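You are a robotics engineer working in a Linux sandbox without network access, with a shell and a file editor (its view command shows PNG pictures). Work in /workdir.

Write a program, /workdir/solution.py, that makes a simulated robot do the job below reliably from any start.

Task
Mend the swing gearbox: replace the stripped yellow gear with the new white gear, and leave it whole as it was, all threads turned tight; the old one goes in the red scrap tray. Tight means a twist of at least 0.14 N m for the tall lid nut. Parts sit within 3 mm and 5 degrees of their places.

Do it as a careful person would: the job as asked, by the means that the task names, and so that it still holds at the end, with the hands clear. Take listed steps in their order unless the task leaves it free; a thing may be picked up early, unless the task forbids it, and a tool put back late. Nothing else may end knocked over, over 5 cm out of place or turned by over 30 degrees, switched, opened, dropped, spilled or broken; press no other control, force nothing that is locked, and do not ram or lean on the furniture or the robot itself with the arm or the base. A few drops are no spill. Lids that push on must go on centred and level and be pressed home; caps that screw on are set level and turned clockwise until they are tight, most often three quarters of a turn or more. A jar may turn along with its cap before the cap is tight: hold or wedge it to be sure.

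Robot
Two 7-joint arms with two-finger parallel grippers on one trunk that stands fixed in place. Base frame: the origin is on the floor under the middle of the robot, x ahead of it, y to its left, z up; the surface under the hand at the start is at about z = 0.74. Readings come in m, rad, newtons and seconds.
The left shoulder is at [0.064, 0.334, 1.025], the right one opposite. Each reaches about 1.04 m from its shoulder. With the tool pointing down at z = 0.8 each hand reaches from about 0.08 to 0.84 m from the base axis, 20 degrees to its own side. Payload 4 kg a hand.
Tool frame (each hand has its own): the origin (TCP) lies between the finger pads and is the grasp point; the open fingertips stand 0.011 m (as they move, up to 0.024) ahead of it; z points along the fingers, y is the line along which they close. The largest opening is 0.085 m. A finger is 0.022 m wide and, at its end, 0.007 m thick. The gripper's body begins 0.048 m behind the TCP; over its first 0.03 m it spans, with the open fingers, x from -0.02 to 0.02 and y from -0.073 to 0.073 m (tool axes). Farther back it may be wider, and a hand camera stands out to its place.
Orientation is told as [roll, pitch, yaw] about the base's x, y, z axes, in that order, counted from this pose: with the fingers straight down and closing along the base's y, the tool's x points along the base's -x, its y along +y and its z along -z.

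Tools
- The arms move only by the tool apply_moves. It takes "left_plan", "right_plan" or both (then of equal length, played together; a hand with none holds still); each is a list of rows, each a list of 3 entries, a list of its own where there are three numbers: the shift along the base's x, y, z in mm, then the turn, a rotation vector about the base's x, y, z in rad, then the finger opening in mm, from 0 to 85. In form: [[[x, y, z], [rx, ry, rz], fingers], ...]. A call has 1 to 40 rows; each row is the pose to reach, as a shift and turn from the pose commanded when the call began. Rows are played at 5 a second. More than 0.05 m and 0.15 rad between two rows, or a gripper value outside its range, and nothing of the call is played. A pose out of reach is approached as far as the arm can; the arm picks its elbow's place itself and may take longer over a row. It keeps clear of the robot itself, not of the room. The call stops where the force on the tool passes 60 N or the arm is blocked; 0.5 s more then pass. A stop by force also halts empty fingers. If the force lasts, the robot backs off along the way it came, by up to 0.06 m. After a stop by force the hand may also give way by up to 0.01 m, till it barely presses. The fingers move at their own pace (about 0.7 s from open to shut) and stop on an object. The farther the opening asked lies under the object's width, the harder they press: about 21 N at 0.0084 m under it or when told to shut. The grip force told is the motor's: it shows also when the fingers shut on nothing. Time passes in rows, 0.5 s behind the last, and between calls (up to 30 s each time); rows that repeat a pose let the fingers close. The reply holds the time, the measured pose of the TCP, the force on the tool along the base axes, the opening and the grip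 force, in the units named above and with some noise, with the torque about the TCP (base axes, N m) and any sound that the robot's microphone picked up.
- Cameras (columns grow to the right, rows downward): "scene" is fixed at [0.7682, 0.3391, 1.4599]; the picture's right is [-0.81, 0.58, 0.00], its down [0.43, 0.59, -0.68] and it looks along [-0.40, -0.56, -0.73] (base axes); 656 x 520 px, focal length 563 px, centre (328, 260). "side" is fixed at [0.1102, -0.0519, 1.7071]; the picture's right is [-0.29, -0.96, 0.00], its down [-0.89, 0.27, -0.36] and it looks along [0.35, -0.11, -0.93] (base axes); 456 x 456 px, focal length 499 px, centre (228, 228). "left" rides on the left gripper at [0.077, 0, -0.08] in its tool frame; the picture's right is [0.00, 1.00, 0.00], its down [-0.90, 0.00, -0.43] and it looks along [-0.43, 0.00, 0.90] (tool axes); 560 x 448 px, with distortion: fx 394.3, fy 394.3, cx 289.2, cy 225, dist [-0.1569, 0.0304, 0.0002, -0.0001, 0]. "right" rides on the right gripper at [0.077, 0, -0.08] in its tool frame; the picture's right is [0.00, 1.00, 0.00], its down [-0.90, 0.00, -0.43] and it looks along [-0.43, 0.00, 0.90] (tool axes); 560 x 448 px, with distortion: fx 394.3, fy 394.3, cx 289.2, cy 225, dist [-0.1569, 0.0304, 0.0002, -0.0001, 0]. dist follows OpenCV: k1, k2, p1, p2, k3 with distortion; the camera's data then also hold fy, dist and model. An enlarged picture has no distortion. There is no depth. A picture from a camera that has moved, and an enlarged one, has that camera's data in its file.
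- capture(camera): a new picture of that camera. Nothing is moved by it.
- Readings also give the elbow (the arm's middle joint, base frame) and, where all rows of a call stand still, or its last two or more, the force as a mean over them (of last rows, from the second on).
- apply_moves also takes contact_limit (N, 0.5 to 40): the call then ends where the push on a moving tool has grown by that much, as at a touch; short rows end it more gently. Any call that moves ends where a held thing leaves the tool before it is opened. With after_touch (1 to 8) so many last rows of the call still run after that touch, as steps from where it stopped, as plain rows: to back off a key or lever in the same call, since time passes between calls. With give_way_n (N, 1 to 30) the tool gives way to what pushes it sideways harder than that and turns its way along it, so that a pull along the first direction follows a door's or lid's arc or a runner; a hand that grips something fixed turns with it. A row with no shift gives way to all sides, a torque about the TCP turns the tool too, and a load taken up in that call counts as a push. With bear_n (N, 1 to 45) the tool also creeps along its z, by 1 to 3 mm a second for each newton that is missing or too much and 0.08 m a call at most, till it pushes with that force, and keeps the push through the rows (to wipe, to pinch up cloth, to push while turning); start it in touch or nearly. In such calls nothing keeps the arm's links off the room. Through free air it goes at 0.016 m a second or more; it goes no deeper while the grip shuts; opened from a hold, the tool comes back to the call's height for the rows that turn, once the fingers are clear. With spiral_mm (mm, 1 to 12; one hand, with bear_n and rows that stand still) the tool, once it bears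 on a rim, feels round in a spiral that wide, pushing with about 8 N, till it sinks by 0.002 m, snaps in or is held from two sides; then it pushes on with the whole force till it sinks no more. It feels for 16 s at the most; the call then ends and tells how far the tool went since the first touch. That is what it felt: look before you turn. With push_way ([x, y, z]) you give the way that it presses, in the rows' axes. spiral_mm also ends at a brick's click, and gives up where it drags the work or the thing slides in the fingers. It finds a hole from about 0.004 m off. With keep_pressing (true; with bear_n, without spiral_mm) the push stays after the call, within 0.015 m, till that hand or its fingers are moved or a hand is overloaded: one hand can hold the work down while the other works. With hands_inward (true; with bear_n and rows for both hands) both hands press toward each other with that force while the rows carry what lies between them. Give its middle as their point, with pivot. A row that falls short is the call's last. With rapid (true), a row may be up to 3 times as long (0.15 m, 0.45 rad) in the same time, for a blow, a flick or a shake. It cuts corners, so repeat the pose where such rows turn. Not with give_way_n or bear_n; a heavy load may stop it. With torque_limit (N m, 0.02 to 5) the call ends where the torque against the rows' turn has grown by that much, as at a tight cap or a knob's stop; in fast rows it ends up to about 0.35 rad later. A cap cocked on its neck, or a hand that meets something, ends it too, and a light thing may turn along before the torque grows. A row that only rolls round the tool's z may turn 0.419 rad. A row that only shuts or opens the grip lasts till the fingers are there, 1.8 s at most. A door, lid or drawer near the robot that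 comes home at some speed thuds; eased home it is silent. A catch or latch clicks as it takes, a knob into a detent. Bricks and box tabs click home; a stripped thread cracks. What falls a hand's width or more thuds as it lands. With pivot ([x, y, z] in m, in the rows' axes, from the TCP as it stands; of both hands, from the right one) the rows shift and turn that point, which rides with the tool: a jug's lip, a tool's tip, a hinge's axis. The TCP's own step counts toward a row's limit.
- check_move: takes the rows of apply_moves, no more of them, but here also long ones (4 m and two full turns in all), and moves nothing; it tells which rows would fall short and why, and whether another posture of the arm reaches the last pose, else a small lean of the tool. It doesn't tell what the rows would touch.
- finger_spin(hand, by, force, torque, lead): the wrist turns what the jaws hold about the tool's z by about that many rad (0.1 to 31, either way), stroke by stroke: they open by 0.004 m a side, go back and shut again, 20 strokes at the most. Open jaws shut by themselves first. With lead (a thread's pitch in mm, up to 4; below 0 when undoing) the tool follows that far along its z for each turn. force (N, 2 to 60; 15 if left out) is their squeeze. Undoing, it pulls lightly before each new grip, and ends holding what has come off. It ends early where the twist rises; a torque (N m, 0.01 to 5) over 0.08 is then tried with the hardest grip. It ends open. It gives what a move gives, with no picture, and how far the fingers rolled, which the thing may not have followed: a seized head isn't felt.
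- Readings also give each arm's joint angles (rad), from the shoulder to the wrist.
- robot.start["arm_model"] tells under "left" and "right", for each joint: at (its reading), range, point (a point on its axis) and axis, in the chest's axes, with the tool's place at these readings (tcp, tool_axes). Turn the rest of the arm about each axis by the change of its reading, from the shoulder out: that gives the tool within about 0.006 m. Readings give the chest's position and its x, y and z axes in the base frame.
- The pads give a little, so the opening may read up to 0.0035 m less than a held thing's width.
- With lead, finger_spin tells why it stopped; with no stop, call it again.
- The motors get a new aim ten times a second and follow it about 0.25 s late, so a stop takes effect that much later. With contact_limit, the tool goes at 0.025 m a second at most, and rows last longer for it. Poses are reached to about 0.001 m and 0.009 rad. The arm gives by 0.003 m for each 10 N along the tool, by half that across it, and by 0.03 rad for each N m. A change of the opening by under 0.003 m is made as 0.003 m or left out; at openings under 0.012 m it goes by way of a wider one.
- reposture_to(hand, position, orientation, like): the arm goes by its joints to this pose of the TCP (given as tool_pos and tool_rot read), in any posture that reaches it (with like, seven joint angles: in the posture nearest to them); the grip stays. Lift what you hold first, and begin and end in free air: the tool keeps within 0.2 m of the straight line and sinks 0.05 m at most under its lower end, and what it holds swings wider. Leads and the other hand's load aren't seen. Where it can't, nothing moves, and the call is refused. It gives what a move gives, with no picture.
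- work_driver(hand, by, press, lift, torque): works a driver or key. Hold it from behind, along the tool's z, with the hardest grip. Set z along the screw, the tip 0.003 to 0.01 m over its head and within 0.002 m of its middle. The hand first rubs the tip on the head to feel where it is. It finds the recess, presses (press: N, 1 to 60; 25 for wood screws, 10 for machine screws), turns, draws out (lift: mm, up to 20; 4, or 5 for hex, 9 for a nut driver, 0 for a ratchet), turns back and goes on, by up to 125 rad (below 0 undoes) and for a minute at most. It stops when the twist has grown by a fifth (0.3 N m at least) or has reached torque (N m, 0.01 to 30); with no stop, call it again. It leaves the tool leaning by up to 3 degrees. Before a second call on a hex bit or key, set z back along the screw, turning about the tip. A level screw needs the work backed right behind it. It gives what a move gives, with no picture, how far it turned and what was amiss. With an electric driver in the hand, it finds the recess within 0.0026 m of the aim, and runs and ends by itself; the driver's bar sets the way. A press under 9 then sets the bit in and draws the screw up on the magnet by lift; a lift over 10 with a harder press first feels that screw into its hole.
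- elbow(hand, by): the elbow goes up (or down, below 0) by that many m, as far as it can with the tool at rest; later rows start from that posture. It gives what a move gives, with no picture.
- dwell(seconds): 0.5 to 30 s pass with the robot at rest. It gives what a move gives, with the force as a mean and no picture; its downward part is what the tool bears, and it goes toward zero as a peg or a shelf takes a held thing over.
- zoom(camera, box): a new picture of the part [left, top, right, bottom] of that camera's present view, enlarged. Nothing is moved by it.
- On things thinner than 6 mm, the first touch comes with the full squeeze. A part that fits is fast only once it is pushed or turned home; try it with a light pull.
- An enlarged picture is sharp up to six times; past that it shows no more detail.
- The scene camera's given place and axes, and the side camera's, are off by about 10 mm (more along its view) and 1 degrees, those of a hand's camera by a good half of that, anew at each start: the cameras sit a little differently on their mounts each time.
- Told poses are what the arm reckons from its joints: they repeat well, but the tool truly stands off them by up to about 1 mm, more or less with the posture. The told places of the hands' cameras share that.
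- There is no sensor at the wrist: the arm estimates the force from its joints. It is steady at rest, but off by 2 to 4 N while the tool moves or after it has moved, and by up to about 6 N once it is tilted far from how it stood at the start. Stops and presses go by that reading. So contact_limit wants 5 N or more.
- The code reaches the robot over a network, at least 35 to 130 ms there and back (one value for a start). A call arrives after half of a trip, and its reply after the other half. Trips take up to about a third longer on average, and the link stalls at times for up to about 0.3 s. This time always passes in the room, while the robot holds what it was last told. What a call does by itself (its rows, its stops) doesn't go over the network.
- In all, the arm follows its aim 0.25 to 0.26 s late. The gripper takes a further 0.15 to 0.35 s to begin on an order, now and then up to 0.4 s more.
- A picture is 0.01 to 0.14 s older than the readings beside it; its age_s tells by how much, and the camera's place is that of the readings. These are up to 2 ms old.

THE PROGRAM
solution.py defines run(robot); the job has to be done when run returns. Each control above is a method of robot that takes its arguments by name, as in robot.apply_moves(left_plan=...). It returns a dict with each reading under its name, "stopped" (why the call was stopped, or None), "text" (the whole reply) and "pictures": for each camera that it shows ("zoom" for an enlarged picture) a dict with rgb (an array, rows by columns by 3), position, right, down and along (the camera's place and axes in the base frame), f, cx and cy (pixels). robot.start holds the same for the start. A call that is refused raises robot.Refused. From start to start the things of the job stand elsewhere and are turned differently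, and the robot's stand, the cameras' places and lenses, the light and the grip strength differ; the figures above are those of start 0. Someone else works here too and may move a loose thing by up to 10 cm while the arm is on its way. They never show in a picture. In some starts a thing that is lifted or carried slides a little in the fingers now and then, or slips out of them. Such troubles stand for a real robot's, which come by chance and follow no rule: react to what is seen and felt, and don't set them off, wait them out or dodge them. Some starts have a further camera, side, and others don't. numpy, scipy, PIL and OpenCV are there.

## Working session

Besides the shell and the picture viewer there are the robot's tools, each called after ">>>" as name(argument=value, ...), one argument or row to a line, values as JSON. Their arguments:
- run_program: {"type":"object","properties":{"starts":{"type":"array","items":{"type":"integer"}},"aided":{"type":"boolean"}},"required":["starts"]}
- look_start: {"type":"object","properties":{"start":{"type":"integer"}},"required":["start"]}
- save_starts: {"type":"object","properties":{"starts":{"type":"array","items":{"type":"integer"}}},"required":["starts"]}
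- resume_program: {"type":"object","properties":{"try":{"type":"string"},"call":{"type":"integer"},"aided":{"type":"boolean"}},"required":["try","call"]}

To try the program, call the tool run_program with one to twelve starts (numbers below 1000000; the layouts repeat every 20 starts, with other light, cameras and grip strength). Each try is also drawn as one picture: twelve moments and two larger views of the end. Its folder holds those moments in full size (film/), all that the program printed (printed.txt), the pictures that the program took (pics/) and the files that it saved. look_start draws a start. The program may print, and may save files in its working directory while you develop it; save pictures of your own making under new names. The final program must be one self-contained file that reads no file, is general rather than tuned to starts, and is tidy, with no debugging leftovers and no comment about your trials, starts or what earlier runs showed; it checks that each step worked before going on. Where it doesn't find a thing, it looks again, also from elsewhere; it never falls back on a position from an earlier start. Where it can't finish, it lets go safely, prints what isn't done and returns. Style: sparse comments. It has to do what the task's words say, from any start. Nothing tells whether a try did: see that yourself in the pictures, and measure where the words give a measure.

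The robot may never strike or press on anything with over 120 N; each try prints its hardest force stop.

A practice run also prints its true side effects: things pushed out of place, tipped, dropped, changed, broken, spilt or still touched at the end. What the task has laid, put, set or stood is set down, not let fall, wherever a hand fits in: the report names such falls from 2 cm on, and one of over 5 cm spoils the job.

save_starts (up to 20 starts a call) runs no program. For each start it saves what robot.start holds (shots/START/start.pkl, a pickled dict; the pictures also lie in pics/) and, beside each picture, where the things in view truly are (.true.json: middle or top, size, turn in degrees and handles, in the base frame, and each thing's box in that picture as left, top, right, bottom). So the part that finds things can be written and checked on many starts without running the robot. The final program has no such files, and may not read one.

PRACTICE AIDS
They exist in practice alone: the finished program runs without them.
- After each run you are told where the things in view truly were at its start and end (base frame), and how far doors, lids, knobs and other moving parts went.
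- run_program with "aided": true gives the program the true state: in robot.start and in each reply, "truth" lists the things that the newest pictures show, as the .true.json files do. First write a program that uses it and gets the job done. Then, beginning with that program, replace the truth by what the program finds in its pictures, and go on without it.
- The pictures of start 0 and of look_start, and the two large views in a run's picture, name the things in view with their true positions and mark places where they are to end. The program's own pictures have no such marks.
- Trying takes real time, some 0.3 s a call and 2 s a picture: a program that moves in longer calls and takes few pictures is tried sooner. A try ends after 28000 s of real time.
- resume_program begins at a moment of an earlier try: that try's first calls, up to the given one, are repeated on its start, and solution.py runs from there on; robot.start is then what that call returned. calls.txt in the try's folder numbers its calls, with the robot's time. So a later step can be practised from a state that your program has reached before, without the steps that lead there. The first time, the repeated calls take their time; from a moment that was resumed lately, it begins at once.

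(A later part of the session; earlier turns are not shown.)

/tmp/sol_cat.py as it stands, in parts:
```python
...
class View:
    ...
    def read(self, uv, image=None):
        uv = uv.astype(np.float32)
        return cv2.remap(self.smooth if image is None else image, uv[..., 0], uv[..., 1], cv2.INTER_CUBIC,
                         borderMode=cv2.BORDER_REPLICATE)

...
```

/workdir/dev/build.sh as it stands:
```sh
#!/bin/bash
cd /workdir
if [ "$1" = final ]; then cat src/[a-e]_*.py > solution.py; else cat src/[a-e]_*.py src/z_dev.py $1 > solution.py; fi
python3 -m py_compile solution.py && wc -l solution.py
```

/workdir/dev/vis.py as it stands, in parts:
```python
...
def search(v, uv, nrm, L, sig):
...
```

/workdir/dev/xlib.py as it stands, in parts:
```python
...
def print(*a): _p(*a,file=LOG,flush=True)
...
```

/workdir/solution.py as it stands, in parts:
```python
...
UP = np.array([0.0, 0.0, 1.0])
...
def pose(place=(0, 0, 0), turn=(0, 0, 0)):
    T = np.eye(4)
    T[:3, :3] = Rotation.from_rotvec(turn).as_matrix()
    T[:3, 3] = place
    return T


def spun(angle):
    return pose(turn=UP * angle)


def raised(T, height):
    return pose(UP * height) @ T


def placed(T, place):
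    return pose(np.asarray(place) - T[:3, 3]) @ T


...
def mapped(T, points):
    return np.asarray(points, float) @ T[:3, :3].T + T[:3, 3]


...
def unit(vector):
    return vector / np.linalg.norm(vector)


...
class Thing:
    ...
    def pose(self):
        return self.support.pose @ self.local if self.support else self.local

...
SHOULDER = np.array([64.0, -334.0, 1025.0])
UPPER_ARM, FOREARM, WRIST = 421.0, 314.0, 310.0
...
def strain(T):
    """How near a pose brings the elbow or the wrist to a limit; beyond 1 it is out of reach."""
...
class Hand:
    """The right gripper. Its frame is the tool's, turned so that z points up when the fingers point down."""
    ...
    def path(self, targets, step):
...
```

```bash
cd /workdir && ls runs | tail -14; grep -n -E "#(21[0-9]|22[0-9]|23[0-9]) " runs/037_start106/log.txt | grep -v "fit " | cut -c1-420 | head -70
```

```text
036_start13
036_start14
036_start16
036_start7
036_start9
037_start101
037_start103
037_start106
037_start108
037_start110
037_start112
037_start115
037_start117
038_start106
417: 451.2 #210       look 73 pose-aim [-0.18 -0.26  0.06] [ 1.  3. -0.]
418: 451.2 #211    find_part 0.65 [ 388.34 -371.58  746.15] r[-1.401, 0.285, 0.053] 1.0s
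423: 451.2 #211   -> find_loose lid nut 0.65 [ 388.34 -371.58  746.15] r[-1.401, 0.285, 0.053]
424: 451.2 #211   -> seek lid nut None [ 388.34 -371.58  746.15] r[-1.401, 0.285, 0.053]
425: 451.2 #211 take lid nut
426: 451.2 #212   -> choose_grasp lid nut hand [ 397.45 -337.64  771.13] r[-0.201, -0.296, -1.66] w20 o26 proper False clr 1.7
427: 460.8 #213      apply_ 14  [ 406.2 -327.6  905.3] [-0.206, -0.293, -1.625] F [ 0.4 -1.1  0.6] Tz 0.09 w37.6 g0 ey-0.34 sw105 q7 1.00
428: 465.8 #214      apply_ 22 {'contact_limit': 10} [ 405.5 -328.3  803.9] [-0.208, -0.293, -1.628] F [ 0.6 -1.1 -0.7] Tz 0.0 w37.6 g0 ey-0.33 sw101 q7 0.88
429: 465.8 #215       look 75 pose-aim [ 0.4  -0.43  0.06] [1. 1. 1.]
430: 465.8 #216   -> track room True [ 390.17 -150.11  740.5 ] r[0.0, 0.0, 0.0]
433: 465.8 #216   -> sight lid nut True local [  -1.15 -222.48    5.32] r[-1.399, 0.274, 0.066]
434: 465.8 #216 grip lid nut
435: 467.6 #217      apply_ 2  [ 404.6 -327.9  804. ] [-0.195, -0.29, -1.616] F [ 0.5 -2.3 -0.7] Tz -0.07 w25.6 g0 ey-0.33 sw102 q7 0.88
436: 470.0 #218      apply_ 9 {'contact_limit': 7} [ 397.3 -338.1  770.6] [-0.197, -0.29, -1.618] F [ 0.8 -1.5 -0.1] Tz -0.14 w25.6 g0 ey-0.33 sw105 q7 0.84
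437: 471.4 #219         TRUE tall lid nut (0.392, -0.352, 0.748) -159.0 81
438: 471.4 #219      apply_ 2  [ 397.4 -338.2  770.7] [-0.197, -0.29, -1.611] F [ 0.4 -2.7  0.9] Tz -0.16 w20.0 g29 ey-0.33 sw105 q7 0.84
439: 472.8 #220         TRUE tall lid nut (0.392, -0.352, 0.763) -159.0 81
440: 472.8 #220      apply_ 4 {'contact_limit': 14} [ 397.3 -338.5  785.3] [-0.196, -0.29, -1.613] F [-0.3 -0.9 -0.2] Tz 0.01 w20.0 g29 ey-0.33 sw104 q7 0.86
441: 472.8 #220   -> grip lid nut True [ 388.88 -372.88  760.4 ] r[-1.4, 0.273, 0.063]
442: 472.8 #220   -> take lid nut None [ 388.88 -372.88  760.4 ] r[-1.4, 0.273, 0.063]
443: 472.8 #220 lay_down lid nut
444: 476.4 #222         TRUE tall lid nut (0.394, -0.354, 0.768) -160.0 81
445: 476.4 #222      apply_ 32  [ 399.3 -339.9  789.9] [-0.187, -0.297, -1.612] F [ 0.5 -2.4  0. ] Tz -0.07 w20.0 g29 ey-0.53 sw-101 q7 0.25 the right upper arm leant on something, up to 134 N hardest press of base, trunk or arm so far: 128 N stops so far: 1 stopped in row 1 (right hand): the arm was blocked (upper arm on something outside); the commanded pose is now the measured one
446: 477.6 #223         TRUE tall lid nut (0.405, 0.088, 0.772) -51.0 0
447: 477.6 #223         TRUE tall lid nut (0.394, -0.354, 0.791) -160.0 81
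448: 477.6 #223      apply_ 3  [ 399.4 -340.4  813.5] [-0.189, -0.297, -1.613] F [ 0.5 -1.  -0.4] Tz -0.14 w20.0 g28 ey-0.53 sw-98 q7 0.28 the right upper arm leant on something, up to 15 N hardest press of base, trunk or arm so far: 128 N stops so far: 1
449: 481.4 #224         TRUE tall lid nut (0.37, -0.299, 0.785) -157.0 71
450: 481.4 #224      apply_ 40 {'contact_limit': 7} [ 377.8 -291.4  809.5] [-0.167, -0.115, -1.934] F [-0.1 -2.   0.2] Tz 0.04 w20.0 g30 ey-0.54 sw-114 q7 0.04 the right upper arm leant on something, up to 70 N hardest press of base, trunk or arm so far: 128 N stops so far: 2 stopped in row 12 (right hand): the arm was blocked (upper arm on something outside); the commanded pose is now the measured one
451: 486.7 #225         TRUE tall lid nut (0.351, -0.252, 0.78) -165.0 63
452: 486.7 #225         TRUE red scrap tray (0.301, -0.341, 0.754) -81.0 0
453: 486.7 #225      apply_ 40 {'contact_limit': 6} [ 358.1 -250.1  805.8] [-0.148, 0.042, -2.229] F [ 0.  -0.8  0.2] Tz -0.08 w20.0 g30 ey-0.54 sw-120 q7 -0.28 the right upper arm leant on something, up to 64 N hardest press of base, trunk or arm so far: 128 N stops so far: 3 stopped in row 20 (right hand): the arm was blocked (upper arm on something outside); the commanded pose is now the measured one
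454: 488.1 #226         TRUE tall lid nut (0.405, 0.088, 0.772) -51.0 0
455: 488.1 #226         TRUE tall lid nut (0.348, -0.254, 0.748) -68.0 81
456: 488.1 #226      apply_ 2  [ 358.1 -250.1  805.7] [-0.148, 0.042, -2.229] F [-0.1 -1.1  0.8] Tz -0.09 w25.6 g0 ey-0.54 sw-120 q7 -0.28 hardest press of base, trunk or arm so far: 128 N stops so far: 3
457: 489.8 #227      apply_ 6  [ 362.  -255.8  850.6] [-0.147, 0.044, -2.23] F [ 1.2 -0.6  0.4] Tz 0.13 w25.6 g0 ey-0.55 sw-121 q7 -0.17 hardest press of base, trunk or arm so far: 128 N stops so far: 3
458: 489.8 #227   -> lay_down lid nut [[ -0.19  -0.91  -0.37 246.9 ]
462: 489.8 #227 seek lid nut
463: 491.1 #228      apply_ 22  [ 362.1 -251.7  897.6] [-0.147, 0.049, -2.235] F [-0.2 -1.3 -1.2] Tz -0.01 w25.6 g0 ey-0.55 sw-120 q7 -0.13 the right upper arm leant on something, up to 47 N hardest press of base, trunk or arm so far: 128 N stops so far: 4 stopped in row 4 (right hand): the arm was blocked; the commanded pose is now the measured one
464: 492.2 #229      apply_ 3  [ 362.3 -251.9  922. ] [-0.148, 0.049, -2.234] F [ 0.1 -1.  -0.4] Tz 0.13 w25.6 g0 ey-0.55 sw-118 q7 -0.09 the right upper arm leant on something, up to 19 N hardest press of base, trunk or arm so far: 128 N stops so far: 4
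465: 497.4 #230      apply_ 23  [ 350.4 -247.6 1055.7] [-0.003, 0.349, 1.571] F [-1.2 -1.4 -0.9] Tz 0.03 w25.6 g0 ey-0.22 sw114 q7 -1.88 hardest press of base, trunk or arm so far: 128 N stops so far: 4
466: 497.4 #231       look 77 pose-aim [-0.41  0.25 -1.13] [ 1. -2.  1.]
467: 497.4 #232    find_part 0.67 [ 335.62 -269.16  745.54] r[-1.131, 0.833, -0.036] 0.4s
468: 500.7 #233      apply_ 7  [ 347.1 -218.   903.2] [0.0, 0.452, 1.567] F [-1.9 -3.1  0.5] Tz 0.02 w25.6 g0 ey-0.09 sw176 q7 -1.89 hardest press of base, trunk or arm so far: 128 N stops so far: 4
469: 500.7 #234       look 79 pose-aim [-0.6  -0.82 -0.38] [-2. -1. -3.]
470: 503.0 #236      apply_ 7  [ 348.5 -295.9  902.1] [-0.002, -0.047, 1.576] F [ 0.6  0.3 -0.6] Tz -0.03 w25.6 g0 ey-0.24 sw99 q7 -1.19 hardest press of base, trunk or arm so far: 128 N stops so far: 4
471: 503.0 #237       look 81 pose-aim [0.55 0.37 0.27] [-3. -1.  5.]
472: 506.6 #239      apply_ 14  [ 383.  -253.1  903.9] [-0.002, -0.002, -3.138] F [ 0.4 -1.2 -0.4] Tz -0.1 w25.6 g0 ey-0.24 sw153 q7 0.09 hardest press of base, trunk or arm so far: 128 N stops so far: 4
```

```bash
cd /workdir && cat solution.py | tail -60; cat runs/038*/printed.txt | cut -c1-600 | head -60
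```

```text
PITCHES = np.arange(-0.75, 1.11, 0.05)
VERTICALS = np.c_[-np.sin(PITCHES), 0 * PITCHES, np.cos(PITCHES)]


def stances(part, grasp):
    """For each pitch of the hand: how badly a part so held would settle when let go, and the hand's height for it."""
    held = inverse(grasp.local)
    lows = (mapped(held, part.corners) @ VERTICALS.T).min(0)
    falls = (lows + 0.5 - (gripper(round(grasp.opening)).corners @ VERTICALS.T).min(0)).clip(0)
    tilts = np.arccos(np.clip(VERTICALS @ held[:3, 2], -1, 1))
    upsets = [(rest, np.abs(tilts - rest) + 0.02 * falls) for rest, _ in part.rests]
    costs = np.min([rest + 0.5 * upset + 4 * (upset > (0.45 if rest else part.steady)) for rest, upset in upsets], axis=0)
    return costs + 0.03 * falls + 20 * (falls > 6) + 0.1 * np.abs(PITCHES), falls - lows


def proper_grasps(part, opening):
    return [Grasp(pose(part.hold) @ spun(np.arctan2(-way[0], way[1])), part.width, opening, True)
            for way in part.pinches[0].ways]


def side_grasps(part):
    """Grasps of a loose part at any pitch, with the pads more or less far over it, and their costs."""
    T = part.pose
    floor = mapped(T, part.corners)[:, 2].min()
    for rank, pinch in enumerate(part.pinches):
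        for across in pinch.ways @ T[:3, :3].T:
            if abs(across[2]) > 0.55:
                continue
            frame = pose(mapped(T, pinch.point))
            ahead = unit(np.cross(across, UP))
            frame[:3, :3] = np.c_[ahead, across, np.cross(ahead, across)]
            for pitch, aside, depth in product(PITCHES[::3], (0, -5, 5), (10, 7, 5, 3.5)):
                hand = frame @ pose(turn=(0, pitch, 0)) @ pose((aside, 0, tip_reach(pinch.width) - depth))
                grasp = Grasp(inverse(T) @ hand, pinch.width, min(pinch.width + 14, 85), False)
                if strain(hand) < 1 and mapped(hand, gripper(round(grasp.opening)).corners)[:, 2].min() > floor + 0.5:
                    cost = 4 * stances(part, grasp)[0].min() + 0.5 * rank + 2 * abs(across[2]) + 0.03 * abs(aside) + 5 / depth
                    yield cost, grasp
                    yield cost + 1, grasp._replace(opening=pinch.width + 6)


def run(robot):
    hand = Hand(robot); hand.opening = 11
    print(robot.start['right_joint angles'], robot.start['right_elbow'])
    T = pose((246.9, -52.5, 779)) @ spun(2.0) @ pose(turn=(0, 1.1, 0))
    up = raised(hand.aim, 120); top = raised(T, 125)
    def check(name, *targets):
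        rows = hand.rows(hand.path(targets, 40))[:40]
        r = robot.check_move(right_plan=rows)
        print(name, len(rows), r['text'][:500], {k: v for k, v in r.items() if k not in ('text', 'pictures', 'truth')})
    check('all', up, top)
    check('up', up)
    hand.move(up); print(hand.elbow, hand.stopped)
    check('top', top)
    mid = placed(up, (400, -130, 950))
    hand.move(mid); print(hand.elbow, hand.stopped)
    check('top', top)
    poses = hand.path([top], 40)
    for k in range(0, len(poses), 5):
        r = robot.apply_moves(right_plan=hand.rows(poses[k:k + 5])); hand.note(r); hand.aim = hand.pose
        print(k, r['time_s'], hand.elbow, r['right_joint angles'], r['stopped'], [l for l in r['text'].split('\n') if not l.startswith(('left', 'right', 'chest', 'time'))])
[0.016, 0.691, -0.239, 1.977, 0.513, 0.834, 0.864] [0.327, -0.3311, 1.3501]
all 32 right hand would fall short: row 19, 20, 21, 22, 23, 26 (row 19: joint 4 at its end (1 is at the shoulder); short by 0.011 m and 0.105 rad; another posture of the arm reaches the last pose) {'stopped': None, 'right hand would fall short': 'row 19, 20, 21, 22, 23, 26 (row 19: joint 4 at its end (1 is at the shoulder); short by 0.011 m and 0.105 rad; another posture of the arm reaches the last pose)'}
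up 4 every row is in reach {'stopped': None, 'every row is in reach': ''}
[ 241.9 -345.  1404.2] 
top 28 right hand would fall short: row 15, 16, 17, 18, 19, 22 (row 15: joint 4 at its end (1 is at the shoulder); short by 0.011 m and 0.105 rad; another posture of the arm reaches the last pose) {'stopped': None, 'right hand would fall short': 'row 15, 16, 17, 18, 19, 22 (row 15: joint 4 at its end (1 is at the shoulder); short by 0.011 m and 0.105 rad; another posture of the arm reaches the last pose)'}
[ 275.  -254.2 1379.1] 
top 28 every row is in reach {'stopped': None, 'every row is in reach': ''}
0 478.0 [ 214.9 -300.  1415. ] [0.229, 0.391, -0.375, 1.775, 0.019, 1.103, 0.436] None []
5 479.6 [ 127.2 -317.1 1440. ] [0.274, 0.168, -0.332, 2.126, -0.101, 0.653, 0.038] None []
10 481.9 [  82.9 -299.  1444. ] [1.066, 0.091, 0.052, 2.356, 0.749, 0.452, -1.578] None []
15 483.7 [  63.9 -180.1 1418.1] [1.581, 0.361, 0.173, 2.218, 0.859, 0.899, -2.471] None []
20 485.2 [  47.1  -53.  1341.2] [1.637, 0.716, 0.222, 1.812, 0.552, 1.356, -2.611] None []
25 486.4 [  58.8    3.8 1280.8] [1.59, 0.913, 0.267, 1.543, 0.391, 1.637, -2.625] None []
```

```bash
cd /workdir && cat > dev/sw.py <<'E'
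import re,glob,sys
for d in sorted(glob.glob('/workdir/runs/03[3-9]*')+glob.glob('/workdir/runs/04*')):
    try: L=open(d+'/log.txt').read().split('\n')
    except OSError: continue
    prev=None; mn=0; ev=[]
    for l in L:
        m=re.search(r'#(\d+)\s+(apply_|repost|finger) (\d+).*?\[\s*([-\d. ]+)\] \[([-\d., e]+)\].* ey([-\d.]+) sw(-?\d+)',l)
        if not m: continue
        cur=(m.group(1),m.group(2),m.group(3),m.group(4),m.group(5),float(m.group(6)),int(m.group(7)))
        mn=min(mn,cur[5])
        if prev and cur[1]=='apply_' and (abs(cur[6]-prev[6])>70 or cur[5]<-0.42<=prev[5]): ev.append((prev,cur))
        prev=cur
    print(d.split('/')[-1],mn,len(ev))
    for p,c in ev[:6]: print('     ',c[0],c[2],'from',p[3],p[4],p[5],p[6],'to',c[3],c[4],c[5],c[6])
E
python3 dev/sw.py | cut -c1-200 | tail -120; grep -n -B6 -A6 "#25[12] " runs/037_start106/log.txt | grep -v "fit " | cut -c1-300 | head -40
```

```text
      65 14 from 274.4 -190.8  903.  0.0, -0.051, 1.569 -0.29 43 to 309.5 -148.3  904.7 0.005, 0.0, -3.14 -0.25 121
      165 30 from 390.  -206.3  890.5 0.0, -0.004, -0.381 -0.35 133 to 381.    7.9 927.7 -0.003, -0.005, 1.697 -0.17 51
035_start67 -0.54 2
      33 7 from 311.  -84.4 903.5 0.0, 0.448, 1.571 -0.05 171 to 310.7 -162.7  902.4 -0.002, -0.047, 1.569 -0.22 92
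      141 30 from 389.4 -206.5  890.2 0.002, 0.002, -0.385 -0.34 153 to 416.4  -7.6 927.4 0.005, 0.005, 1.698 -0.15 75
035_start68 -0.35 5
      41 15 from 535.6  91.4 916.7 -0.004, 0.4, -3.14 -0.07 165 to 565.4  89.9 900.3 -0.002, -0.003, 1.504 -0.05 82
      62 7 from 275.2 -113.9  903.4 0.003, 0.449, 1.569 -0.1 133 to 275.2 -192.4  902.2 0.003, -0.047, 1.571 -0.29 46
      65 14 from 275.2 -192.4  902.2 0.003, -0.047, 1.571 -0.29 46 to 309.8 -149.3  903.6 -0.003, -0.002, -3.141 -0.25 122
      123 32 from 389.1 -108.4  889.4 0.0, -0.002, -0.384 -0.28 161 to 496.4 144.5 927.4 0.001, -0.003, 1.461 -0.03 82
      169 32 from 389.2 -206.3  889.5 0.002, -0.001, -0.386 -0.34 149 to 538.8  72.3 927.4 0.0, 0.0, 1.454 -0.08 70
035_start69 -0.34 4
      23 14 from 459.4 -386.8  905.2 0.002, 0.053, -3.141 -0.33 104 to 348.3  25.7 905.4 -0.002, 0.054, 1.571 -0.05 179
      62 7 from 275.6 -114.2  903.2 0.0, 0.45, 1.569 -0.06 188 to 275.8 -192.9  901.9 0.0, -0.051, 1.573 -0.26 72
      65 14 from 275.8 -192.9  901.9 0.0, -0.051, 1.573 -0.26 72 to 311.2 -149.8  903.2 0.005, 0.0, 3.138 -0.23 146
      161 30 from 390.5 -206.4  889.5 0.004, -0.002, -0.38 -0.32 173 to 374.3 -14.6 927.2 0.007, -0.002, 1.632 -0.15 86
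035_start70 -0.38 8
      59 7 from 275.4 -155.1 1056.7 -0.001, 0.353, 1.567 -0.23 103 to 275.4 -123.5  903.5 0.005, 0.449, 1.571 -0.08 176
      62 7 from 275.4 -123.5  903.5 0.005, 0.449, 1.571 -0.08 176 to 275.7 -201.9  901.8 -0.005, -0.049, 1.572 -0.28 57
      65 14 from 275.7 -201.9  901.8 -0.005, -0.049, 1.572 -0.28 57 to 310.5 -159.3  903.9 0.0, -0.003, 3.14 -0.24 140
      161 30 from 389.7 -256.6  890.4 0.0, 0.0, -0.387 -0.34 169 to 407.4 -72.8 928.7 0.002, -0.002, 1.695 -0.19 69
      191 27 from 390.2 -165.2  975.9 0.005, 0.0, -1.571 -0.29 151 to 390.5 -201.6 1056.6 0.0, 0.35, 1.573 -0.26 25
      367 7 from 268.5 -113.1  911.7 0.009, 0.452, 1.586 -0.1 140 to 268.1 -191.3  910.4 -0.002, -0.049, 1.576 -0.31 33
035_start71 -0.34 1
      133 32 from 389.2 -205.5  889.9 -0.002, -0.002, -0.386 -0.33 157 to 415.3  -7.1 927.7 0.0, -0.005, 1.449 -0.14 74
036_start0 -0.54 19
      33 7 from 272.8 -87.9 904.6 0.002, 0.45, 1.571 -0.06 177 to 273.  -166.2  902.4 0.0, -0.053, 1.572 -0.25 76
      133 32 from 389.4 -205.7  889.3 0.004, -0.001, -0.382 -0.32 169 to 417.3  -5.8 928.  0.001, 0.0, 1.447 -0.13 89
      205 27 from 389.9 -115.2  961.5 -0.002, 0.0, -1.574 -0.27 150 to 397.7 -205.9 1056.9 -0.002, 0.351, 1.571 -0.25 41
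      218 8 from 503.9 -179.4  912.6 -0.001, 0.0, 3.14 -0.29 54 to 454.4 -202.5  908.3 -0.372, 0.564, -2.962 -0.48 -56
      225 22 from 443.2 -216.2  828.5 -0.382, 0.569, -2.965 -0.54 -93 to 400.4 -130.8 1030.1 0.002, -0.004, 1.573 -0.27 33
      240 7 from 503.2 -179.5  911.9 0.004, 0.002, -3.14 -0.27 79 to 462.1 -202.7  908.7 -0.372, 0.422, -2.9 -0.44 -8
036_start11 -0.34 3
      141 32 from 389.7 -205.2  890.1 -0.003, -0.002, -0.386 -0.33 160 to 416.7  -5.6 927.2 -0.005, 0.0, 1.444 -0.14 77
      189 25 from 389.7 -116.4  981.7 0.003, -0.003, -1.572 -0.28 148 to 388.1 -177.   897.2 -0.052, -0.398, 1.571 -0.27 58
      303 14 from 302.1 -284.1  898.6 0.002, -0.051, 1.572 -0.3 39 to 337.  -242.4  900.8 0.003, 0.0, 3.136 -0.28 112
036_start12 -0.37 17
      33 7 from 297.9 -147.7  904.2 0.0, 0.449, 1.569 -0.06 196 to 297.9 -225.8  902.9 0.0, -0.051, 1.571 -0.25 81
      133 32 from 390.2 -205.5  890.3 0.002, -0.003, -0.384 -0.32 174 to 416.7  -6.8 928.  0.002, -0.002, 1.449 -0.12 95
      300 22 from 428.3 -335.5  902.2 0.002, 0.002, 3.14 -0.31 104 to 361.8 -322.8  902.5 0.0, -0.005, -0.384 -0.36 176
      326 34 from 294.5 -110.7 1039.  0.0, 0.0, -0.388 -0.33 192 to 569.7 -166.9  901.1 0.002, 0.454, 1.573 -0.12 82
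      382 35 from 354.7 -103.6  909.1 0.0, 0.002, -0.38 -0.37 31 to 300.  -214.2 1056.9 0.003, 0.354, 1.572 -0.14 202
      399 9 from 499.7 -214.3 1055.9 0.003, 0.346, 1.574 -0.08 184 to 500.3    5.7 1056.9 -0.002, 0.353, 1.572 -0.03 110
036_start13 -0.39 17
      62 7 from 275.5 -114.9  904.6 -0.003, 0.45, 1.573 -0.09 153 to 274.7 -192.4  903.8 0.0, -0.051, 1.571 -0.28 50
      65 14 from 274.7 -192.4  903.8 0.0, -0.051, 1.571 -0.28 50 to 310.8 -150.1  904.9 0.003, 0.0, -3.142 -0.24 133
      394 5 from 250.4 -94.7 901.5 -0.004, 0.454, 1.569 -0.09 150 to 249.7 -172.7  901.6 0.002, -0.051, 1.567 -0.29 41
      398 14 from 250.1 -172.2  899.9 0.0, -0.046, 1.569 -0.29 45 to 284.5 -130.7  901.4 0.0, 0.0, -3.14 -0.24 132
      411 5 from 250.8 -94.3 901.4 -0.002, 0.452, 1.571 -0.09 145 to 249.8 -173.4  901.2 0.0, -0.052, 1.573 -0.3 39
      415 14 from 249.5 -173.   900.2 0.0, -0.051, 1.572 -0.29 40 to 284.8 -130.8  902.2 -0.003, 0.0, -3.142 -0.24 130
036_start14 -0.34 5
      62 7 from 275.4 -112.7  902.4 0.0, 0.449, 1.569 -0.08 161 to 275.3 -190.8  901.2 0.003, -0.049, 1.571 -0.27 59
      65 14 from 275.3 -190.8  901.2 0.003, -0.049, 1.571 -0.27 59 to 310.  -149.1  903.6 0.0, 0.002, 3.14 -0.24 136
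      81 7 from 390.4 -114.5 1010.  0.0, 0.45, 1.573 -0.06 181 to 390.5 -192.3 1009.6 -0.004, -0.049, 1.576 -0.22 110
      276 7 from 391.  -170.7  981.2 0.0, 0.449, 1.569 -0.1 163 to 390.9 -249.3  979.3 0.0, -0.051, 1.572 -0.25 87
      298 7 from 402.6 -154.1 1005.3 0.0, 0.447, 1.567 -0.07 187 to 402.8 -232.4 1003.6 0.0, -0.052, 1.571 -0.22 113
036_start16 -0.35 4
      62 7 from 274.6 -112.8  904.9 0.003, 0.45, 1.571 -0.07 180 to 273.6 -190.7  903.3 0.0, -0.05, 1.571 -0.27 64
      65 14 from 273.6 -190.7  903.3 0.0, -0.05, 1.571 -0.27 64 to 309.  -148.8  905.  -0.002, -0.002, -3.139 -0.23 142
      161 31 from 389.1 -205.8  889.7 0.003, -0.002, -0.387 -0.32 175 to 409.5  32.3 927.7 0.0, 0.0, 1.489 -0.1 100
      253 27 from 390.2 -114.8  961.5 -0.004, 0.002, -1.568 -0.25 173 to 389.5 -145.  1056.  0.002, 0.356, 1.573 -0.19 84
036_start7 -0.43 27
      37 7 from 310.4 -84.6 907.8 0.0, 0.452, 1.569 -0.05 173 to 310.6 -162.8  906.8 0.002, -0.047, 1.571 -0.23 92
      158 32 from 389.2 -205.8  890.4 0.0, -0.002, -0.387 -0.32 166 to 415.9  -4.9 927.8 -0.003, 0.0, 1.454 -0.13 87
      250 27 from 389.3 -114.   962.  0.002, 0.003, -1.567 -0.24 185 to 358.2 -133.  1056.4 -0.002, 0.353, 1.573 -0.19 92
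      273 27 from 358.4  -65.7 1047.9 0.0, 0.103, -1.572 -0.29 154 to 323.6 -103.8  907.3 0.002, 0.452, 1.574 -0.12 78
      298 22 from 353.3  48.5 911.7 0.003, 0.002, -3.142 -0.17 71 to 293.  -110.9 1039.8 0.0, 0.003, -0.382 -0.33 191
      305 36 from 293.  -110.9 1039.8 0.0, 0.003, -0.382 -0.33 191 to 324.1 -103.8  906.8 0.001, 0.448, 1.571 -0.16 22
036_start9 -0.36 31
      23 14 from 457.8 -387.6  905.2 0.002, 0.047, -3.14 -0.33 108 to 347.2  24.7 905.4 0.002, 0.05, 1.574 -0.05 182
      62 7 from 274.6 -114.4  903.2 0.0, 0.449, 1.569 -0.07 185 to 274.9 -192.6  902.4 0.003, -0.049, 1.574 -0.26 70
      65 14 from 274.9 -192.6  902.4 0.003, -0.049, 1.574 -0.26 70 to 309.7 -149.7  903.5 0.0, 0.002, 3.14 -0.23 143
      219 34 from 388.8 -192.6  927.7 -0.005, -0.004, -0.681 -0.3 181 to 389.9 -170.1  981.6 0.007, 0.452, 1.576 -0.15 101
      281 24 from 326.2 -270.   903.9 0.002, 1.105, 2.007 -0.07 96 to 327.1 -271.   789.1 0.004, 1.101, 2.0 0.05 185
      286 13 from 310.  -233.6  782.1 0.002, 1.101, 2.0 0.05 180 to 334.9 -284.6 1056.6 0.004, 0.349, 1.571 -0.32 24
037_start101 -0.36 2
      164 31 from 388.8 -108.6  889.9 0.004, 0.002, -0.386 -0.29 143 to 518.  119.4 927.5 0.003, 0.003, 1.529 -0.05 70
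      257 23 from 389.3 -114.9  978.1 0.0, 0.002, -1.576 -0.28 139 to 389.6 -150.5  897.1 0.0, 0.004, 1.565 -0.21 68
037_start103 -0.4 7
      53 13 from 316.2 111.1 788.9 -0.518, 0.502, 1.882 0.01 102 to 272.9 -149.   911.7 0.002, -0.004, 1.498 -0.29 25
      516 17 from 397.7 -84.  784.4 -0.002, 1.042, 1.548 0.07 147 to 277.5 -137.5  919.6 0.0, -0.349, 2.004 -0.28 60
      532 14 from 265.6 -167.5  904.1 -0.002, -0.052, 1.572 -0.29 36 to 300.1 -125.4  906.  0.0, 0.0, 3.14 -0.25 110
      545 17 from 274.4 -136.8  783.4 0.162, -0.302, 1.935 -0.18 90 to 275.8 -129.8  912.4 -0.007, 1.102, 1.498 0.03 167
      551 11 from 278.7 -90.6 797.5 -0.003, 1.101, 1.498 0.07 155 to 274.1 -144.1 1056.3 0.002, 0.349, 1.571 -0.24 72
      563 7 from 274.1 -112.2  914.5 0.002, 0.452, 1.569 -0.1 137 to 273.9 -190.7  914.4 -0.003, -0.051, 1.571 -0.3 34
037_start106 -0.55 6
      82 14 from 274.7 -191.3  903.2 -0.003, -0.044, 1.572 -0.3 34 to 309.7 -149.8  905.  -0.002, -0.002, -3.138 -0.26 110
      181 33 from 389.2 -184.2  927.4 0.002, 0.0, -0.819 -0.36 110 to 389.6 -170.2  982.2 -0.005, 0.452, 1.571 -0.21 27
      222 32 from 397.3 -338.5  785.3 -0.196, -0.29, -1.613 -0.33 104 to 399.3 -339.9  789.9 -0.187, -0.297, -1.612 -0.53 -101
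      230 23 from 362.3 -251.9  922.  -0.148, 0.049, -2.234 -0.55 -118 to 350.4 -247.6 1055.7 -0.003, 0.349, 1.571 -0.22 114
      236 7 from 347.1 -218.   903.2 0.0, 0.452, 1.567 -0.09 176 to 348.5 -295.9  902.1 -0.002, -0.047, 1.576 -0.24 99
      387 15 from 332.6 -334.1  802.7 0.0, 0.011, -3.13 -0.32 102 to 275.7 -149.9  897.6 -0.003, 0.007, 1.499 -0.28 26
037_start108 -0.42 38
      50 30 from 562.   91.2 800.4 0.002, -0.148, -0.321 -0.12 174 to 277.2 -132.7  908.7 0.0, -0.152, 2.0 -0.27 63
      62 7 from 275.9 -92.9 904.7 -0.003, 0.449, 1.569 -0.1 118 to 275.9 -170.4  902.7 0.002, -0.053, 1.574 -0.28 46
      119 31 from 389.4 -107.9  889.6 0.0, -0.002, -0.38 -0.29 150 to 495.8 145.5 927.8 0.0, 0.002, 1.467 -0.04 71
      164 32 from 409.  -169.7  928.3 0.004, 0.004, -0.958 -0.33 122 to 390.1 -169.5  980.4 -0.003, 0.451, 1.572 -0.2 46
      257 18 from 254.9  38.9 781.7 0.061, -0.29, 1.4 -0.16 -39 to 268.7 -14.  912.1 -0.003, 1.096, 1.995 0.01 62
      264 3 from 253.7  17.1 860.9 -0.004, 1.099, 1.995 0.04 61 to 253.4  17.7 885.8 -0.003, 1.101, 1.995 0.02 -65
037_start110 -0.38 10
      62 7 from 272.8 -123.7  903.6 0.002, 0.45, 1.569 -0.09 157 to 273.  -201.7  902.1 0.003, -0.051, 1.571 -0.29 49
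      65 14 from 273.  -201.7  902.1 0.003, -0.051, 1.571 -0.29 49 to 307.9 -158.8  903.3 0.0, -0.002, -3.14 -0.24 135
      161 30 from 389.1 -255.6  889.5 0.005, 0.0, -0.386 -0.35 166 to 407.  -73.2 927.5 0.004, 0.002, 1.684 -0.19 67
      248 27 from 349.2  -59.4 1048.  0.0, 0.099, -1.573 -0.29 147 to 368.4  60.  940.9 -0.002, 0.452, 1.572 -0.03 73
      266 28 from 389.7  -95.8 1039.9 0.005, -0.002, -1.572 -0.3 127 to 347.2 -29.2 942.8 0.0, 0.452, 1.573 -0.11 41
      275 22 from 381.7 -64.5 942.7 -0.001, -0.003, -3.138 -0.25 65 to 293.2 -160.8 1039.  0.005, 0.0, -0.384 -0.34 213
037_start112 -0.42 13
      33 7 from 296.2 -147.6  903.7 -0.002, 0.451, 1.569 -0.07 191 to 296.5 -225.6  902.4 0.0, -0.049, 1.574 -0.26 77
      76 7 from 344.1 -96.7 914.  -0.002, 0.449, 1.564 -0.04 185 to 343.1 -174.6  912.6 -0.001, -0.049, 1.569 -0.2 113
      98 16 from 272.7 -146.5  800.3 -0.005, -0.749, 2.004 -0.19 167 to 255.1 -103.7 1056.6 -0.002, 0.351, 1.574 -0.23 58
      108 14 from 256.2 -154.1  900.6 0.0, -0.049, 1.571 -0.29 35 to 291.  -112.2  902.4 -0.003, -0.004, 3.138 -0.25 106
      114 27 from 255.2  -35.7 1048.4 0.002, 0.098, -1.571 -0.31 154 to 257.1 -76.2 906.4 -0.004, 0.453, 1.569 -0.14 46
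      126 28 from 389.6  -45.5 1039.2 0.003, -0.003, -1.573 -0.27 130 to 255.7 -77.1 902.5 -0.005, 0.454, 1.571 -0.14 38
037_start115 -0.34 2
      62 7 from 275.7 -112.3  905.3 -0.004, 0.449, 1.567 -0.09 158 to 274.7 -191.   903.4 -0.003, -0.05, 1.57 -0.28 52
      65 14 from 274.7 -191.   903.4 -0.003, -0.05, 1.57 -0.28 52 to 310.5 -148.6  906.4 0.001, 0.0, 3.14 -0.24 134
037_start117 -0.4 3
      48 24 from 363.8  14.8 909.1 -0.543, -0.047, 2.833 -0.27 49 to 363.6  14.9 798.4 -0.55, -0.047, 2.836 -0.35 -139
      56 19 from 367.   26.9 789.7 -0.537, -0.061, 2.85 -0.33 -130 to 400.3 -130.  1029.6 0.002, 0.0, 1.569 -0.21 98
      220 23 from 390.  -115.5  978.2 0.002, 0.002, -1.569 -0.3 120 to 390.2 -150.4  897.7 -0.001, 0.0, 1.567 -0.24 44
494- 522.9 #249      apply_ 2  [ 357.9 -244.2  767.3] [-0.106, -0.017, -2.21] F [0.4 0.  0. ] Tz 0.16 w19.6 g28 ey-0.17 sw237 q7 1.58 hardest press of base, trunk or arm so far: 128 N stops so far: 4
495- 524.3 #250         TRUE tall lid nut (0.348, -0.254, 0.763) -69.0 81
496- 524.3 #250      apply_ 4 {'contact_limit': 14} [ 357.8 -244.5  781.5] [-0.106, -0.017, -2.21] F [-0.9 -0.8 -0.3] Tz -0.11 w19.6 g28 ey-0.17 sw241 q7 1.54 hardest press of base, trunk or arm so far: 128 N stops so far: 4
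497- 524.3 #250   -> grip lid nut True [ 335.64 -270.15  760.62] r[-1.152, 0.848, -0.022]
498- 524.3 #250   -> take lid nut None [ 335.64 -270.15  760.62] r[-1.152, 0.848, -0.022]
499- 524.3 #250 lay_down lid nut
500: 524.3 #251         TRUE tall lid nut (0.405, 0.088, 0.772) -51.0 0
501: 524.3 #251         TRUE tall lid nut (0.348, -0.254, 0.762) -69.0 81
502: 530.1 #252         TRUE tall lid nut (0.4, -0.117, 1.011) 130.0 80
503: 530.1 #252      apply_ 24  [ 399.9 -130.3 1029.9] [0.002, -0.002, 1.572] F [-0.9 -0.2 -1. ] Tz 0.07 w19.6 g27 ey-0.06 sw231 q7 -1.32 hardest press of base, trunk or arm so far: 128 N stops so far: 4
504- 532.9 #253         TRUE tall lid nut (0.455, -0.31, 0.883) 125.0 80
505- 532.9 #253      apply_ 7  [ 454.1 -323.1  901.9] [0.005, 0.002, 1.499] F [-0.8 -1.3 -1. ] Tz -0.06 w19.6 g28 ey-0.11 sw231 q7 -0.80 hardest press of base, trunk or arm so far: 128 N stops so far: 4
506- 538.1 #254         TRUE tall lid nut (0.405, 0.088, 0.772) -51.0 0
507- 538.1 #254         TRUE tall lid nut (0.456, -0.31, 0.774) 125.0 80
508- 538.1 #254      apply_ 23 {'contact_limit': 10} [ 454.5 -322.8  792.9] [0.005, 0.002, 1.499] F [-0.7 -0.2 -0.3] Tz 0.14 w19.6 g28 ey-0.10 sw237 q7 -0.63 hardest press of base, trunk or arm so far: 128 N stops so far: 4
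509- 539.5 #255         TRUE tall lid nut (0.456, -0.31, 0.76) 125.0 80
```

```bash
cd /workdir && for d in runs/03*; do [ -f $d/log.txt ] && { h=$(grep -o "hardest press of base, trunk or arm so far: [0-9]* N" $d/log.txt | tail -1); [ -n "$h" ] && echo $d $h; }; done; grep -n -B8 -A4 "ey-0.5" runs/035_start67/log.txt | grep -v "fit " | cut -c1-330 | head -60; ls runs/035_start67; tail -5 runs/035_start67/calls.txt
```

```text
runs/037_start106 hardest press of base, trunk or arm so far: 128 N
1:   3.6 #1      apply_ 0  [ 404.7 -362.7 1088.1] [0.0, 0.0, -0.002] F [ 0.1 -0.1  0. ] Tz 0.0 w85.3 g0 ey-0.54 sw29 q7 2.57 left joints allow a turn about the tool's z of: [0.349, -6.283]
2-  17.2 #2      repost 0  [ 390.1 -296.9 1076.6] [0.005, 0.351, 1.573] F [ 2.5 -1.6  1.6] Tz -0.07 w85.3 g0 ey-0.27 sw56 q7 -1.88
3-  18.2 #3      apply_ 2 {'contact_limit': 10} [ 390.  -296.8 1076.7] [-0.004, 0.353, 1.569] F [ 2.8 -1.8  1.1] Tz -0.11 w85.3 g0 ey-0.28 sw54 q7 -1.90
4-  18.2 #4       look 0 pose-aim [ 0.   -0.21  0.15] [-3. -4. -0.]
5-  20.5 #5      apply_ 8  [ 389.7 -125.8 1076.4] [-0.007, 0.349, 1.569] F [ 2.4 -1.6 -0.3] Tz -0.14 w85.3 g0 ey-0.18 sw83 q7 -2.11
calls.txt
film
film.png
log.txt
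pics
printed.txt
solution.py
views.pkl
393 949.3 s apply_moves
394 950.5 s apply_moves
395 950.6 s capture
396 950.8 s zoom
397 954.9 s apply_moves
```

```bash
cd /workdir && grep -n -E "#(21[5-9]|22[0-6]) " runs/036_start0/log.txt | grep -v "fit " | cut -c1-330 | head -50; grep -n -E "#(4[5-9]|5[0-6]) " runs/037_start117/log.txt | grep -v "fit " | cut -c1-330 | head -40;  grep -n -E "#(25[5-9]|26[0-6]) " runs/037_start108/log.txt | grep -v "fit " | cut -c1-330 | head -40
```

```text
487: 471.8 #215       look 64 pose-aim [ 0.01  0.5  -0.21] [ 2. -1. -2.]
488: 471.8 #216    find_part 0.51 [ 476.51 -179.11  766.03] r[0.254, -2.113, 0.045] 15.5s
493: 471.8 #216   -> find_loose old gear 0.63 [ 476.47 -178.91  765.83] r[0.25, -2.125, 0.059]
494: 471.8 #216   -> seek old gear None [ 476.47 -178.91  765.83] r[0.25, -2.125, 0.059]
495: 471.8 #216 take old gear
496: 471.8 #217   -> choose_grasp old gear hand [ 469.37 -187.17  780.99] r[-0.336, 0.579, -2.853] w34 o40 proper False clr -14.7
497: 505.2 #218      apply_ 8  [ 454.4 -202.5  908.3] [-0.372, 0.564, -2.962] F [-1.3 -0.7 -3. ] Tz -0.07 w51.2 g0 ey-0.48 sw-56 q7 0.53
498: 510.0 #219      apply_ 21 {'contact_limit': 10} [ 454.5 -202.8  808.7] [-0.375, 0.562, -2.963] F [ 0.4  0.  -2.9] Tz 0.18 w51.2 g0 ey-0.52 sw-93 q7 0.60
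499: 510.0 #220       look 66 pose-aim [0.08 0.92 0.52] [-2.  3. -0.]
500: 510.0 #221   -> track room True [ 390.02 -149.27  739.65] r[0.0, 0.0, 0.0]
509: 510.0 #221   -> sight old gear True local [ 86.25 -29.86  25.14] r[0.248, -2.127, 0.06]
510: 510.0 #221 grip old gear
511: 512.3 #222      apply_ 2  [ 454.3 -203.7  807.4] [-0.382, 0.569, -2.967] F [-0.2  0.2 -3.7] Tz 0.04 w39.2 g0 ey-0.53 sw-97 q7 0.60
512: 513.8 #223      apply_ 9 {'contact_limit': 7} [ 458.6 -201.4  800.9] [-0.382, 0.569, -2.969] F [-1.5 -3.5 -2.7] Tz -0.11 w39.2 g0 ey-0.53 sw-100 q7 0.63 stopped in row 4 (right hand): TOUCH lies on the row's line, as far along as the tool got
513: 515.2 #224      apply_ 4  [ 443.2 -216.2  828.5] [-0.382, 0.569, -2.965] F [-0.1 -0.9 -2.9] Tz -0.1 w39.5 g0 ey-0.54 sw-93 q7 0.61
514: 515.2 #224   -> grip old gear False [ 476.27 -179.13  764.79] r[0.248, -2.127, 0.06]
515: 515.2 #224 seek old gear
516: 521.0 #225      apply_ 22  [ 400.4 -130.8 1030.1] [0.002, -0.004, 1.573] F [-0.2  1.8 -1.1] Tz -0.15 w39.2 g0 ey-0.27 sw33 q7 -2.02
517: 522.4 #226      repost 0  [ 399.8 -130.3 1030.3] [0.001, -0.004, 1.574] F [ 0.   2.  -1.1] Tz 0.0 w39.2 g0 ey-0.26 sw47 q7 -1.98
75:  84.4 #45 take new gear
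76:  84.4 #46   -> choose_grasp new gear hand [366.41  27.4  776.46] r[-0.546, -0.051, 2.824] w15 o29 proper True clr 1.5
77: 107.1 #47      apply_ 7  [363.8  14.8 909.1] [-0.543, -0.047, 2.833] F [-0.4 -0.9 -0.2] Tz -0.14 w41.1 g0 ey-0.27 sw49 q7 -0.10
78: 112.6 #48      apply_ 24 {'contact_limit': 10} [363.6  14.9 798.4] [-0.55, -0.047, 2.836] F [-0.6 -1.8  0.5] Tz -0.03 w41.1 g0 ey-0.35 sw-139 q7 0.25
79: 112.6 #49       look 26 pose-aim [-0.03  0.45  0.63] [ 3. -2. -1.]
80: 112.6 #50   -> track room True [ 390.22 -150.32  739.83] r[0.0, 0.0, 0.0]
89: 112.6 #50   -> sight new gear True local [-20.09 194.6    8.06] r[0.495, -0.217, 0.218]
90: 112.6 #50 grip new gear
91: 114.3 #51      apply_ 2  [364.9  14.9 797.7] [-0.538, -0.059, 2.85] F [-0.2 -1.3 -0.2] Tz -0.06 w29.3 g0 ey-0.34 sw-124 q7 0.31
92: 116.3 #52      apply_ 7 {'contact_limit': 7} [366.5  27.6 775.9] [-0.537, -0.061, 2.85] F [ 1.2 -0.6 -1.3] Tz 0.03 w29.3 g0 ey-0.34 sw-143 q7 0.28
93: 117.9 #53         TRUE new white gear (0.369, 0.039, 0.757) 95.0 31
94: 117.9 #53      apply_ 2  [366.7  27.7 775.8] [-0.537, -0.061, 2.85] F [ 0.7 -2.1  0. ] Tz -0.03 w14.1 g36 ey-0.34 sw-143 q7 0.28
95: 119.3 #54         TRUE new white gear (0.369, 0.038, 0.771) 95.0 31
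96: 119.3 #54      apply_ 4 {'contact_limit': 14} [367.   26.9 789.7] [-0.537, -0.061, 2.85] F [ 0.5 -0.6  0.4] Tz -0.15 w14.1 g36 ey-0.33 sw-130 q7 0.31
97: 119.3 #54   -> grip new gear True [370.44  43.47 761.79] r[0.495, -0.217, 0.218]
98: 119.3 #54   -> take new gear None [370.44  43.47 761.79] r[0.495, -0.217, 0.218]
99: 119.3 #54 lay_down new gear
100: 119.3 #55         TRUE new white gear (0.37, 0.038, 0.77) 95.0 31
101: 124.7 #56         TRUE new white gear (0.4, -0.13, 1.007) 21.0 0
102: 124.7 #56      apply_ 19  [ 400.3 -130.  1029.6] [0.002, 0.0, 1.569] F [ 0.8 -1.  -0.6] Tz -0.13 w14.1 g35 ey-0.21 sw98 q7 -1.81
494: 609.7 #255         TRUE tall lid nut (0.256, 0.052, 0.762) 180.0 81
495: 609.7 #255      apply_ 4 {'contact_limit': 14} [254.9  38.9 781.7] [0.061, -0.29, 1.4] F [0.4 0.5 0.1] Tz -0.02 w19.2 g42 ey-0.16 sw-39 q7 -2.20
496: 609.7 #255   -> grip lid nut True [258.61  72.55 759.63] r[1.398, -0.286, 0.056]
497: 609.7 #255   -> take lid nut None [258.61  72.55 759.63] r[1.398, -0.286, 0.056]
498: 609.7 #255 lay_down lid nut
499: 609.7 #256         TRUE tall lid nut (0.496, 0.145, 0.772) -64.0 0
500: 614.4 #257         TRUE tall lid nut (0.276, -0.03, 0.896) -108.0 2
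501: 614.4 #257      apply_ 18  [268.7 -14.  912.1] [-0.003, 1.096, 1.995] F [-0.9  2.2 -1.8] Tz -0.05 w19.2 g42 ey0.01 sw62 q7 -2.62
502: 619.9 #258         TRUE tall lid nut (0.275, -0.03, 0.785) -108.0 2
503: 619.9 #258      apply_ 24 {'contact_limit': 10} [268.3 -14.8 801.8] [-0.002, 1.098, 1.997] F [-0.9  2.1 -1.8] Tz 0.02 w19.2 g42 ey0.05 sw62 q7 -2.72
504: 621.3 #259         TRUE tall lid nut (0.275, -0.03, 0.772) -108.0 2
505: 621.3 #259      apply_ 4 {'contact_limit': 7} [268.1 -14.8 788.6] [-0.002, 1.098, 1.997] F [-2.7  1.6 -1.9] Tz 0.37 w19.2 g42 ey0.06 sw62 q7 -2.73
506: 623.9 #260         TRUE tall lid nut (0.496, 0.145, 0.772) -64.0 0
507: 623.9 #260         TRUE tall lid nut (0.275, -0.03, 0.76) -108.0 2
508: 623.9 #260      apply_ 8 {'contact_limit': 6} [268.3 -14.7 776.5] [-0.004, 1.103, 1.995] F [-2.5  1.3 -2. ] Tz 0.45 w19.2 g42 ey0.06 sw63 q7 -2.73 stopped in row 8 (right hand): TOUCH lies on the row's line, as far along as the tool got
509: 625.5 #261         TRUE tall lid nut (0.275, -0.03, 0.76) -108.0 0
510: 625.5 #261      apply_ 2  [268.3 -14.7 776.5] [-0.004, 1.103, 1.995] F [-2.5  1.3 -2.7] Tz 0.46 w34.0 g0 ey0.06 sw63 q7 -2.73
511: 627.4 #262      apply_ 6  [253.7  18.  795. ] [-0.003, 1.101, 1.997] F [-2.1  1.6 -3.1] Tz 0.05 w34.0 g0 ey0.06 sw60 q7 -2.70 right hand out of reach, approached as far as the arm can: row 6 (row 6: the arm would meet the other arm; short by 0.005 m and 0.0 rad)
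512: 627.4 #262   -> lay_down lid nut [[ -0.19  -0.91  -0.37 268.51]
516: 627.4 #262 seek lid nut
517: 628.4 #263      apply_ 13  [253.7  17.1 860.9] [-0.004, 1.099, 1.995] F [-1.7  1.7 -2.7] Tz 0.02 w34.0 g0 ey0.04 sw61 q7 -2.65 right hand out of reach, approached as far as the arm can: row 2 (row 2: the arm would meet the other arm; short by 0.004 m and 0.0 rad)
518: 631.0 #264      apply_ 3  [253.4  17.7 885.8] [-0.003, 1.101, 1.995] F [-1.2 -0.1 -2.1] Tz 0.16 w34.0 g0 ey0.02 sw-65 q7 -2.99
519: 631.0 #265       look 91 pose-aim [-0.01  0.63  0.2 ] [-3. -1. -2.]
520: 631.0 #266    find_part 0.52 [275.7  -30.1  736.89] r[0.0, -0.0, 0.0] 0.4s
```

```bash
cd /workdir && dev/build.sh final && cat > /tmp/t1.py <<'E'
import sys; sys.path.insert(0,'/workdir')
from solution import *
np.set_printoptions(precision=2,suppress=True,linewidth=200)
h=Hand.__new__(Hand); h.opening=11; h.held=None; h.wrist=0.86
h.aim=pose((397.3,-338.5,785.3),Rotation.from_euler('xyz',[-0.196,-0.29,-1.613]).as_rotvec())
T = pose((246.9, -52.5, 779)) @ spun(2.0) @ pose(turn=(0, 1.1, 0))
up = raised(h.aim, 120); top = raised(T, 125)
def parts(T):
    arm = mapped(T, UP * WRIST) - SHOULDER
    span, way = np.linalg.norm(arm), unit(arm)
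    return span, strain(T)
P=h.path([up,top],40)
for i,p in enumerate(P): print(i+1, np.array(parts(p)))
h.aim=placed(up,(400,-130,950))
P=h.path([top],40)
print([int(parts(p)[0]) for p in P])
E
python3 /tmp/t1.py
```

```text
1438 solution.py
1 [413.37   0.43]
2 [420.33   0.47]
3 [429.28   0.51]
4 [440.09   0.55]
5 [438.33   0.55]
6 [433.51   0.54]
7 [425.72   0.53]
8 [415.11   0.51]
9 [401.86   0.48]
10 [386.22   0.46]
11 [368.49   0.49]
12 [349.05   0.57]
13 [328.38   0.66]
14 [307.09   0.74]
15 [285.96   0.83]
16 [265.98   0.92]
17 [248.42   0.99]
18 [234.74   1.05]
19 [226.49   1.08]
20 [224.97   1.09]
21 [230.85   1.06]
22 [243.9    1.01]
23 [263.22   0.93]
24 [287.49   0.83]
25 [315.43   0.71]
26 [345.86   0.58]
27 [377.81   0.59]
28 [410.5    0.64]
29 [443.28   0.69]
30 [475.64   0.75]
31 [507.13   0.8 ]
32 [537.39   0.86]
[528, 516, 502, 485, 467, 448, 427, 406, 385, 364, 345, 328, 314, 304, 298, 298, 303, 314, 328, 347, 368, 391, 415, 440, 466, 490, 514, 537]
```

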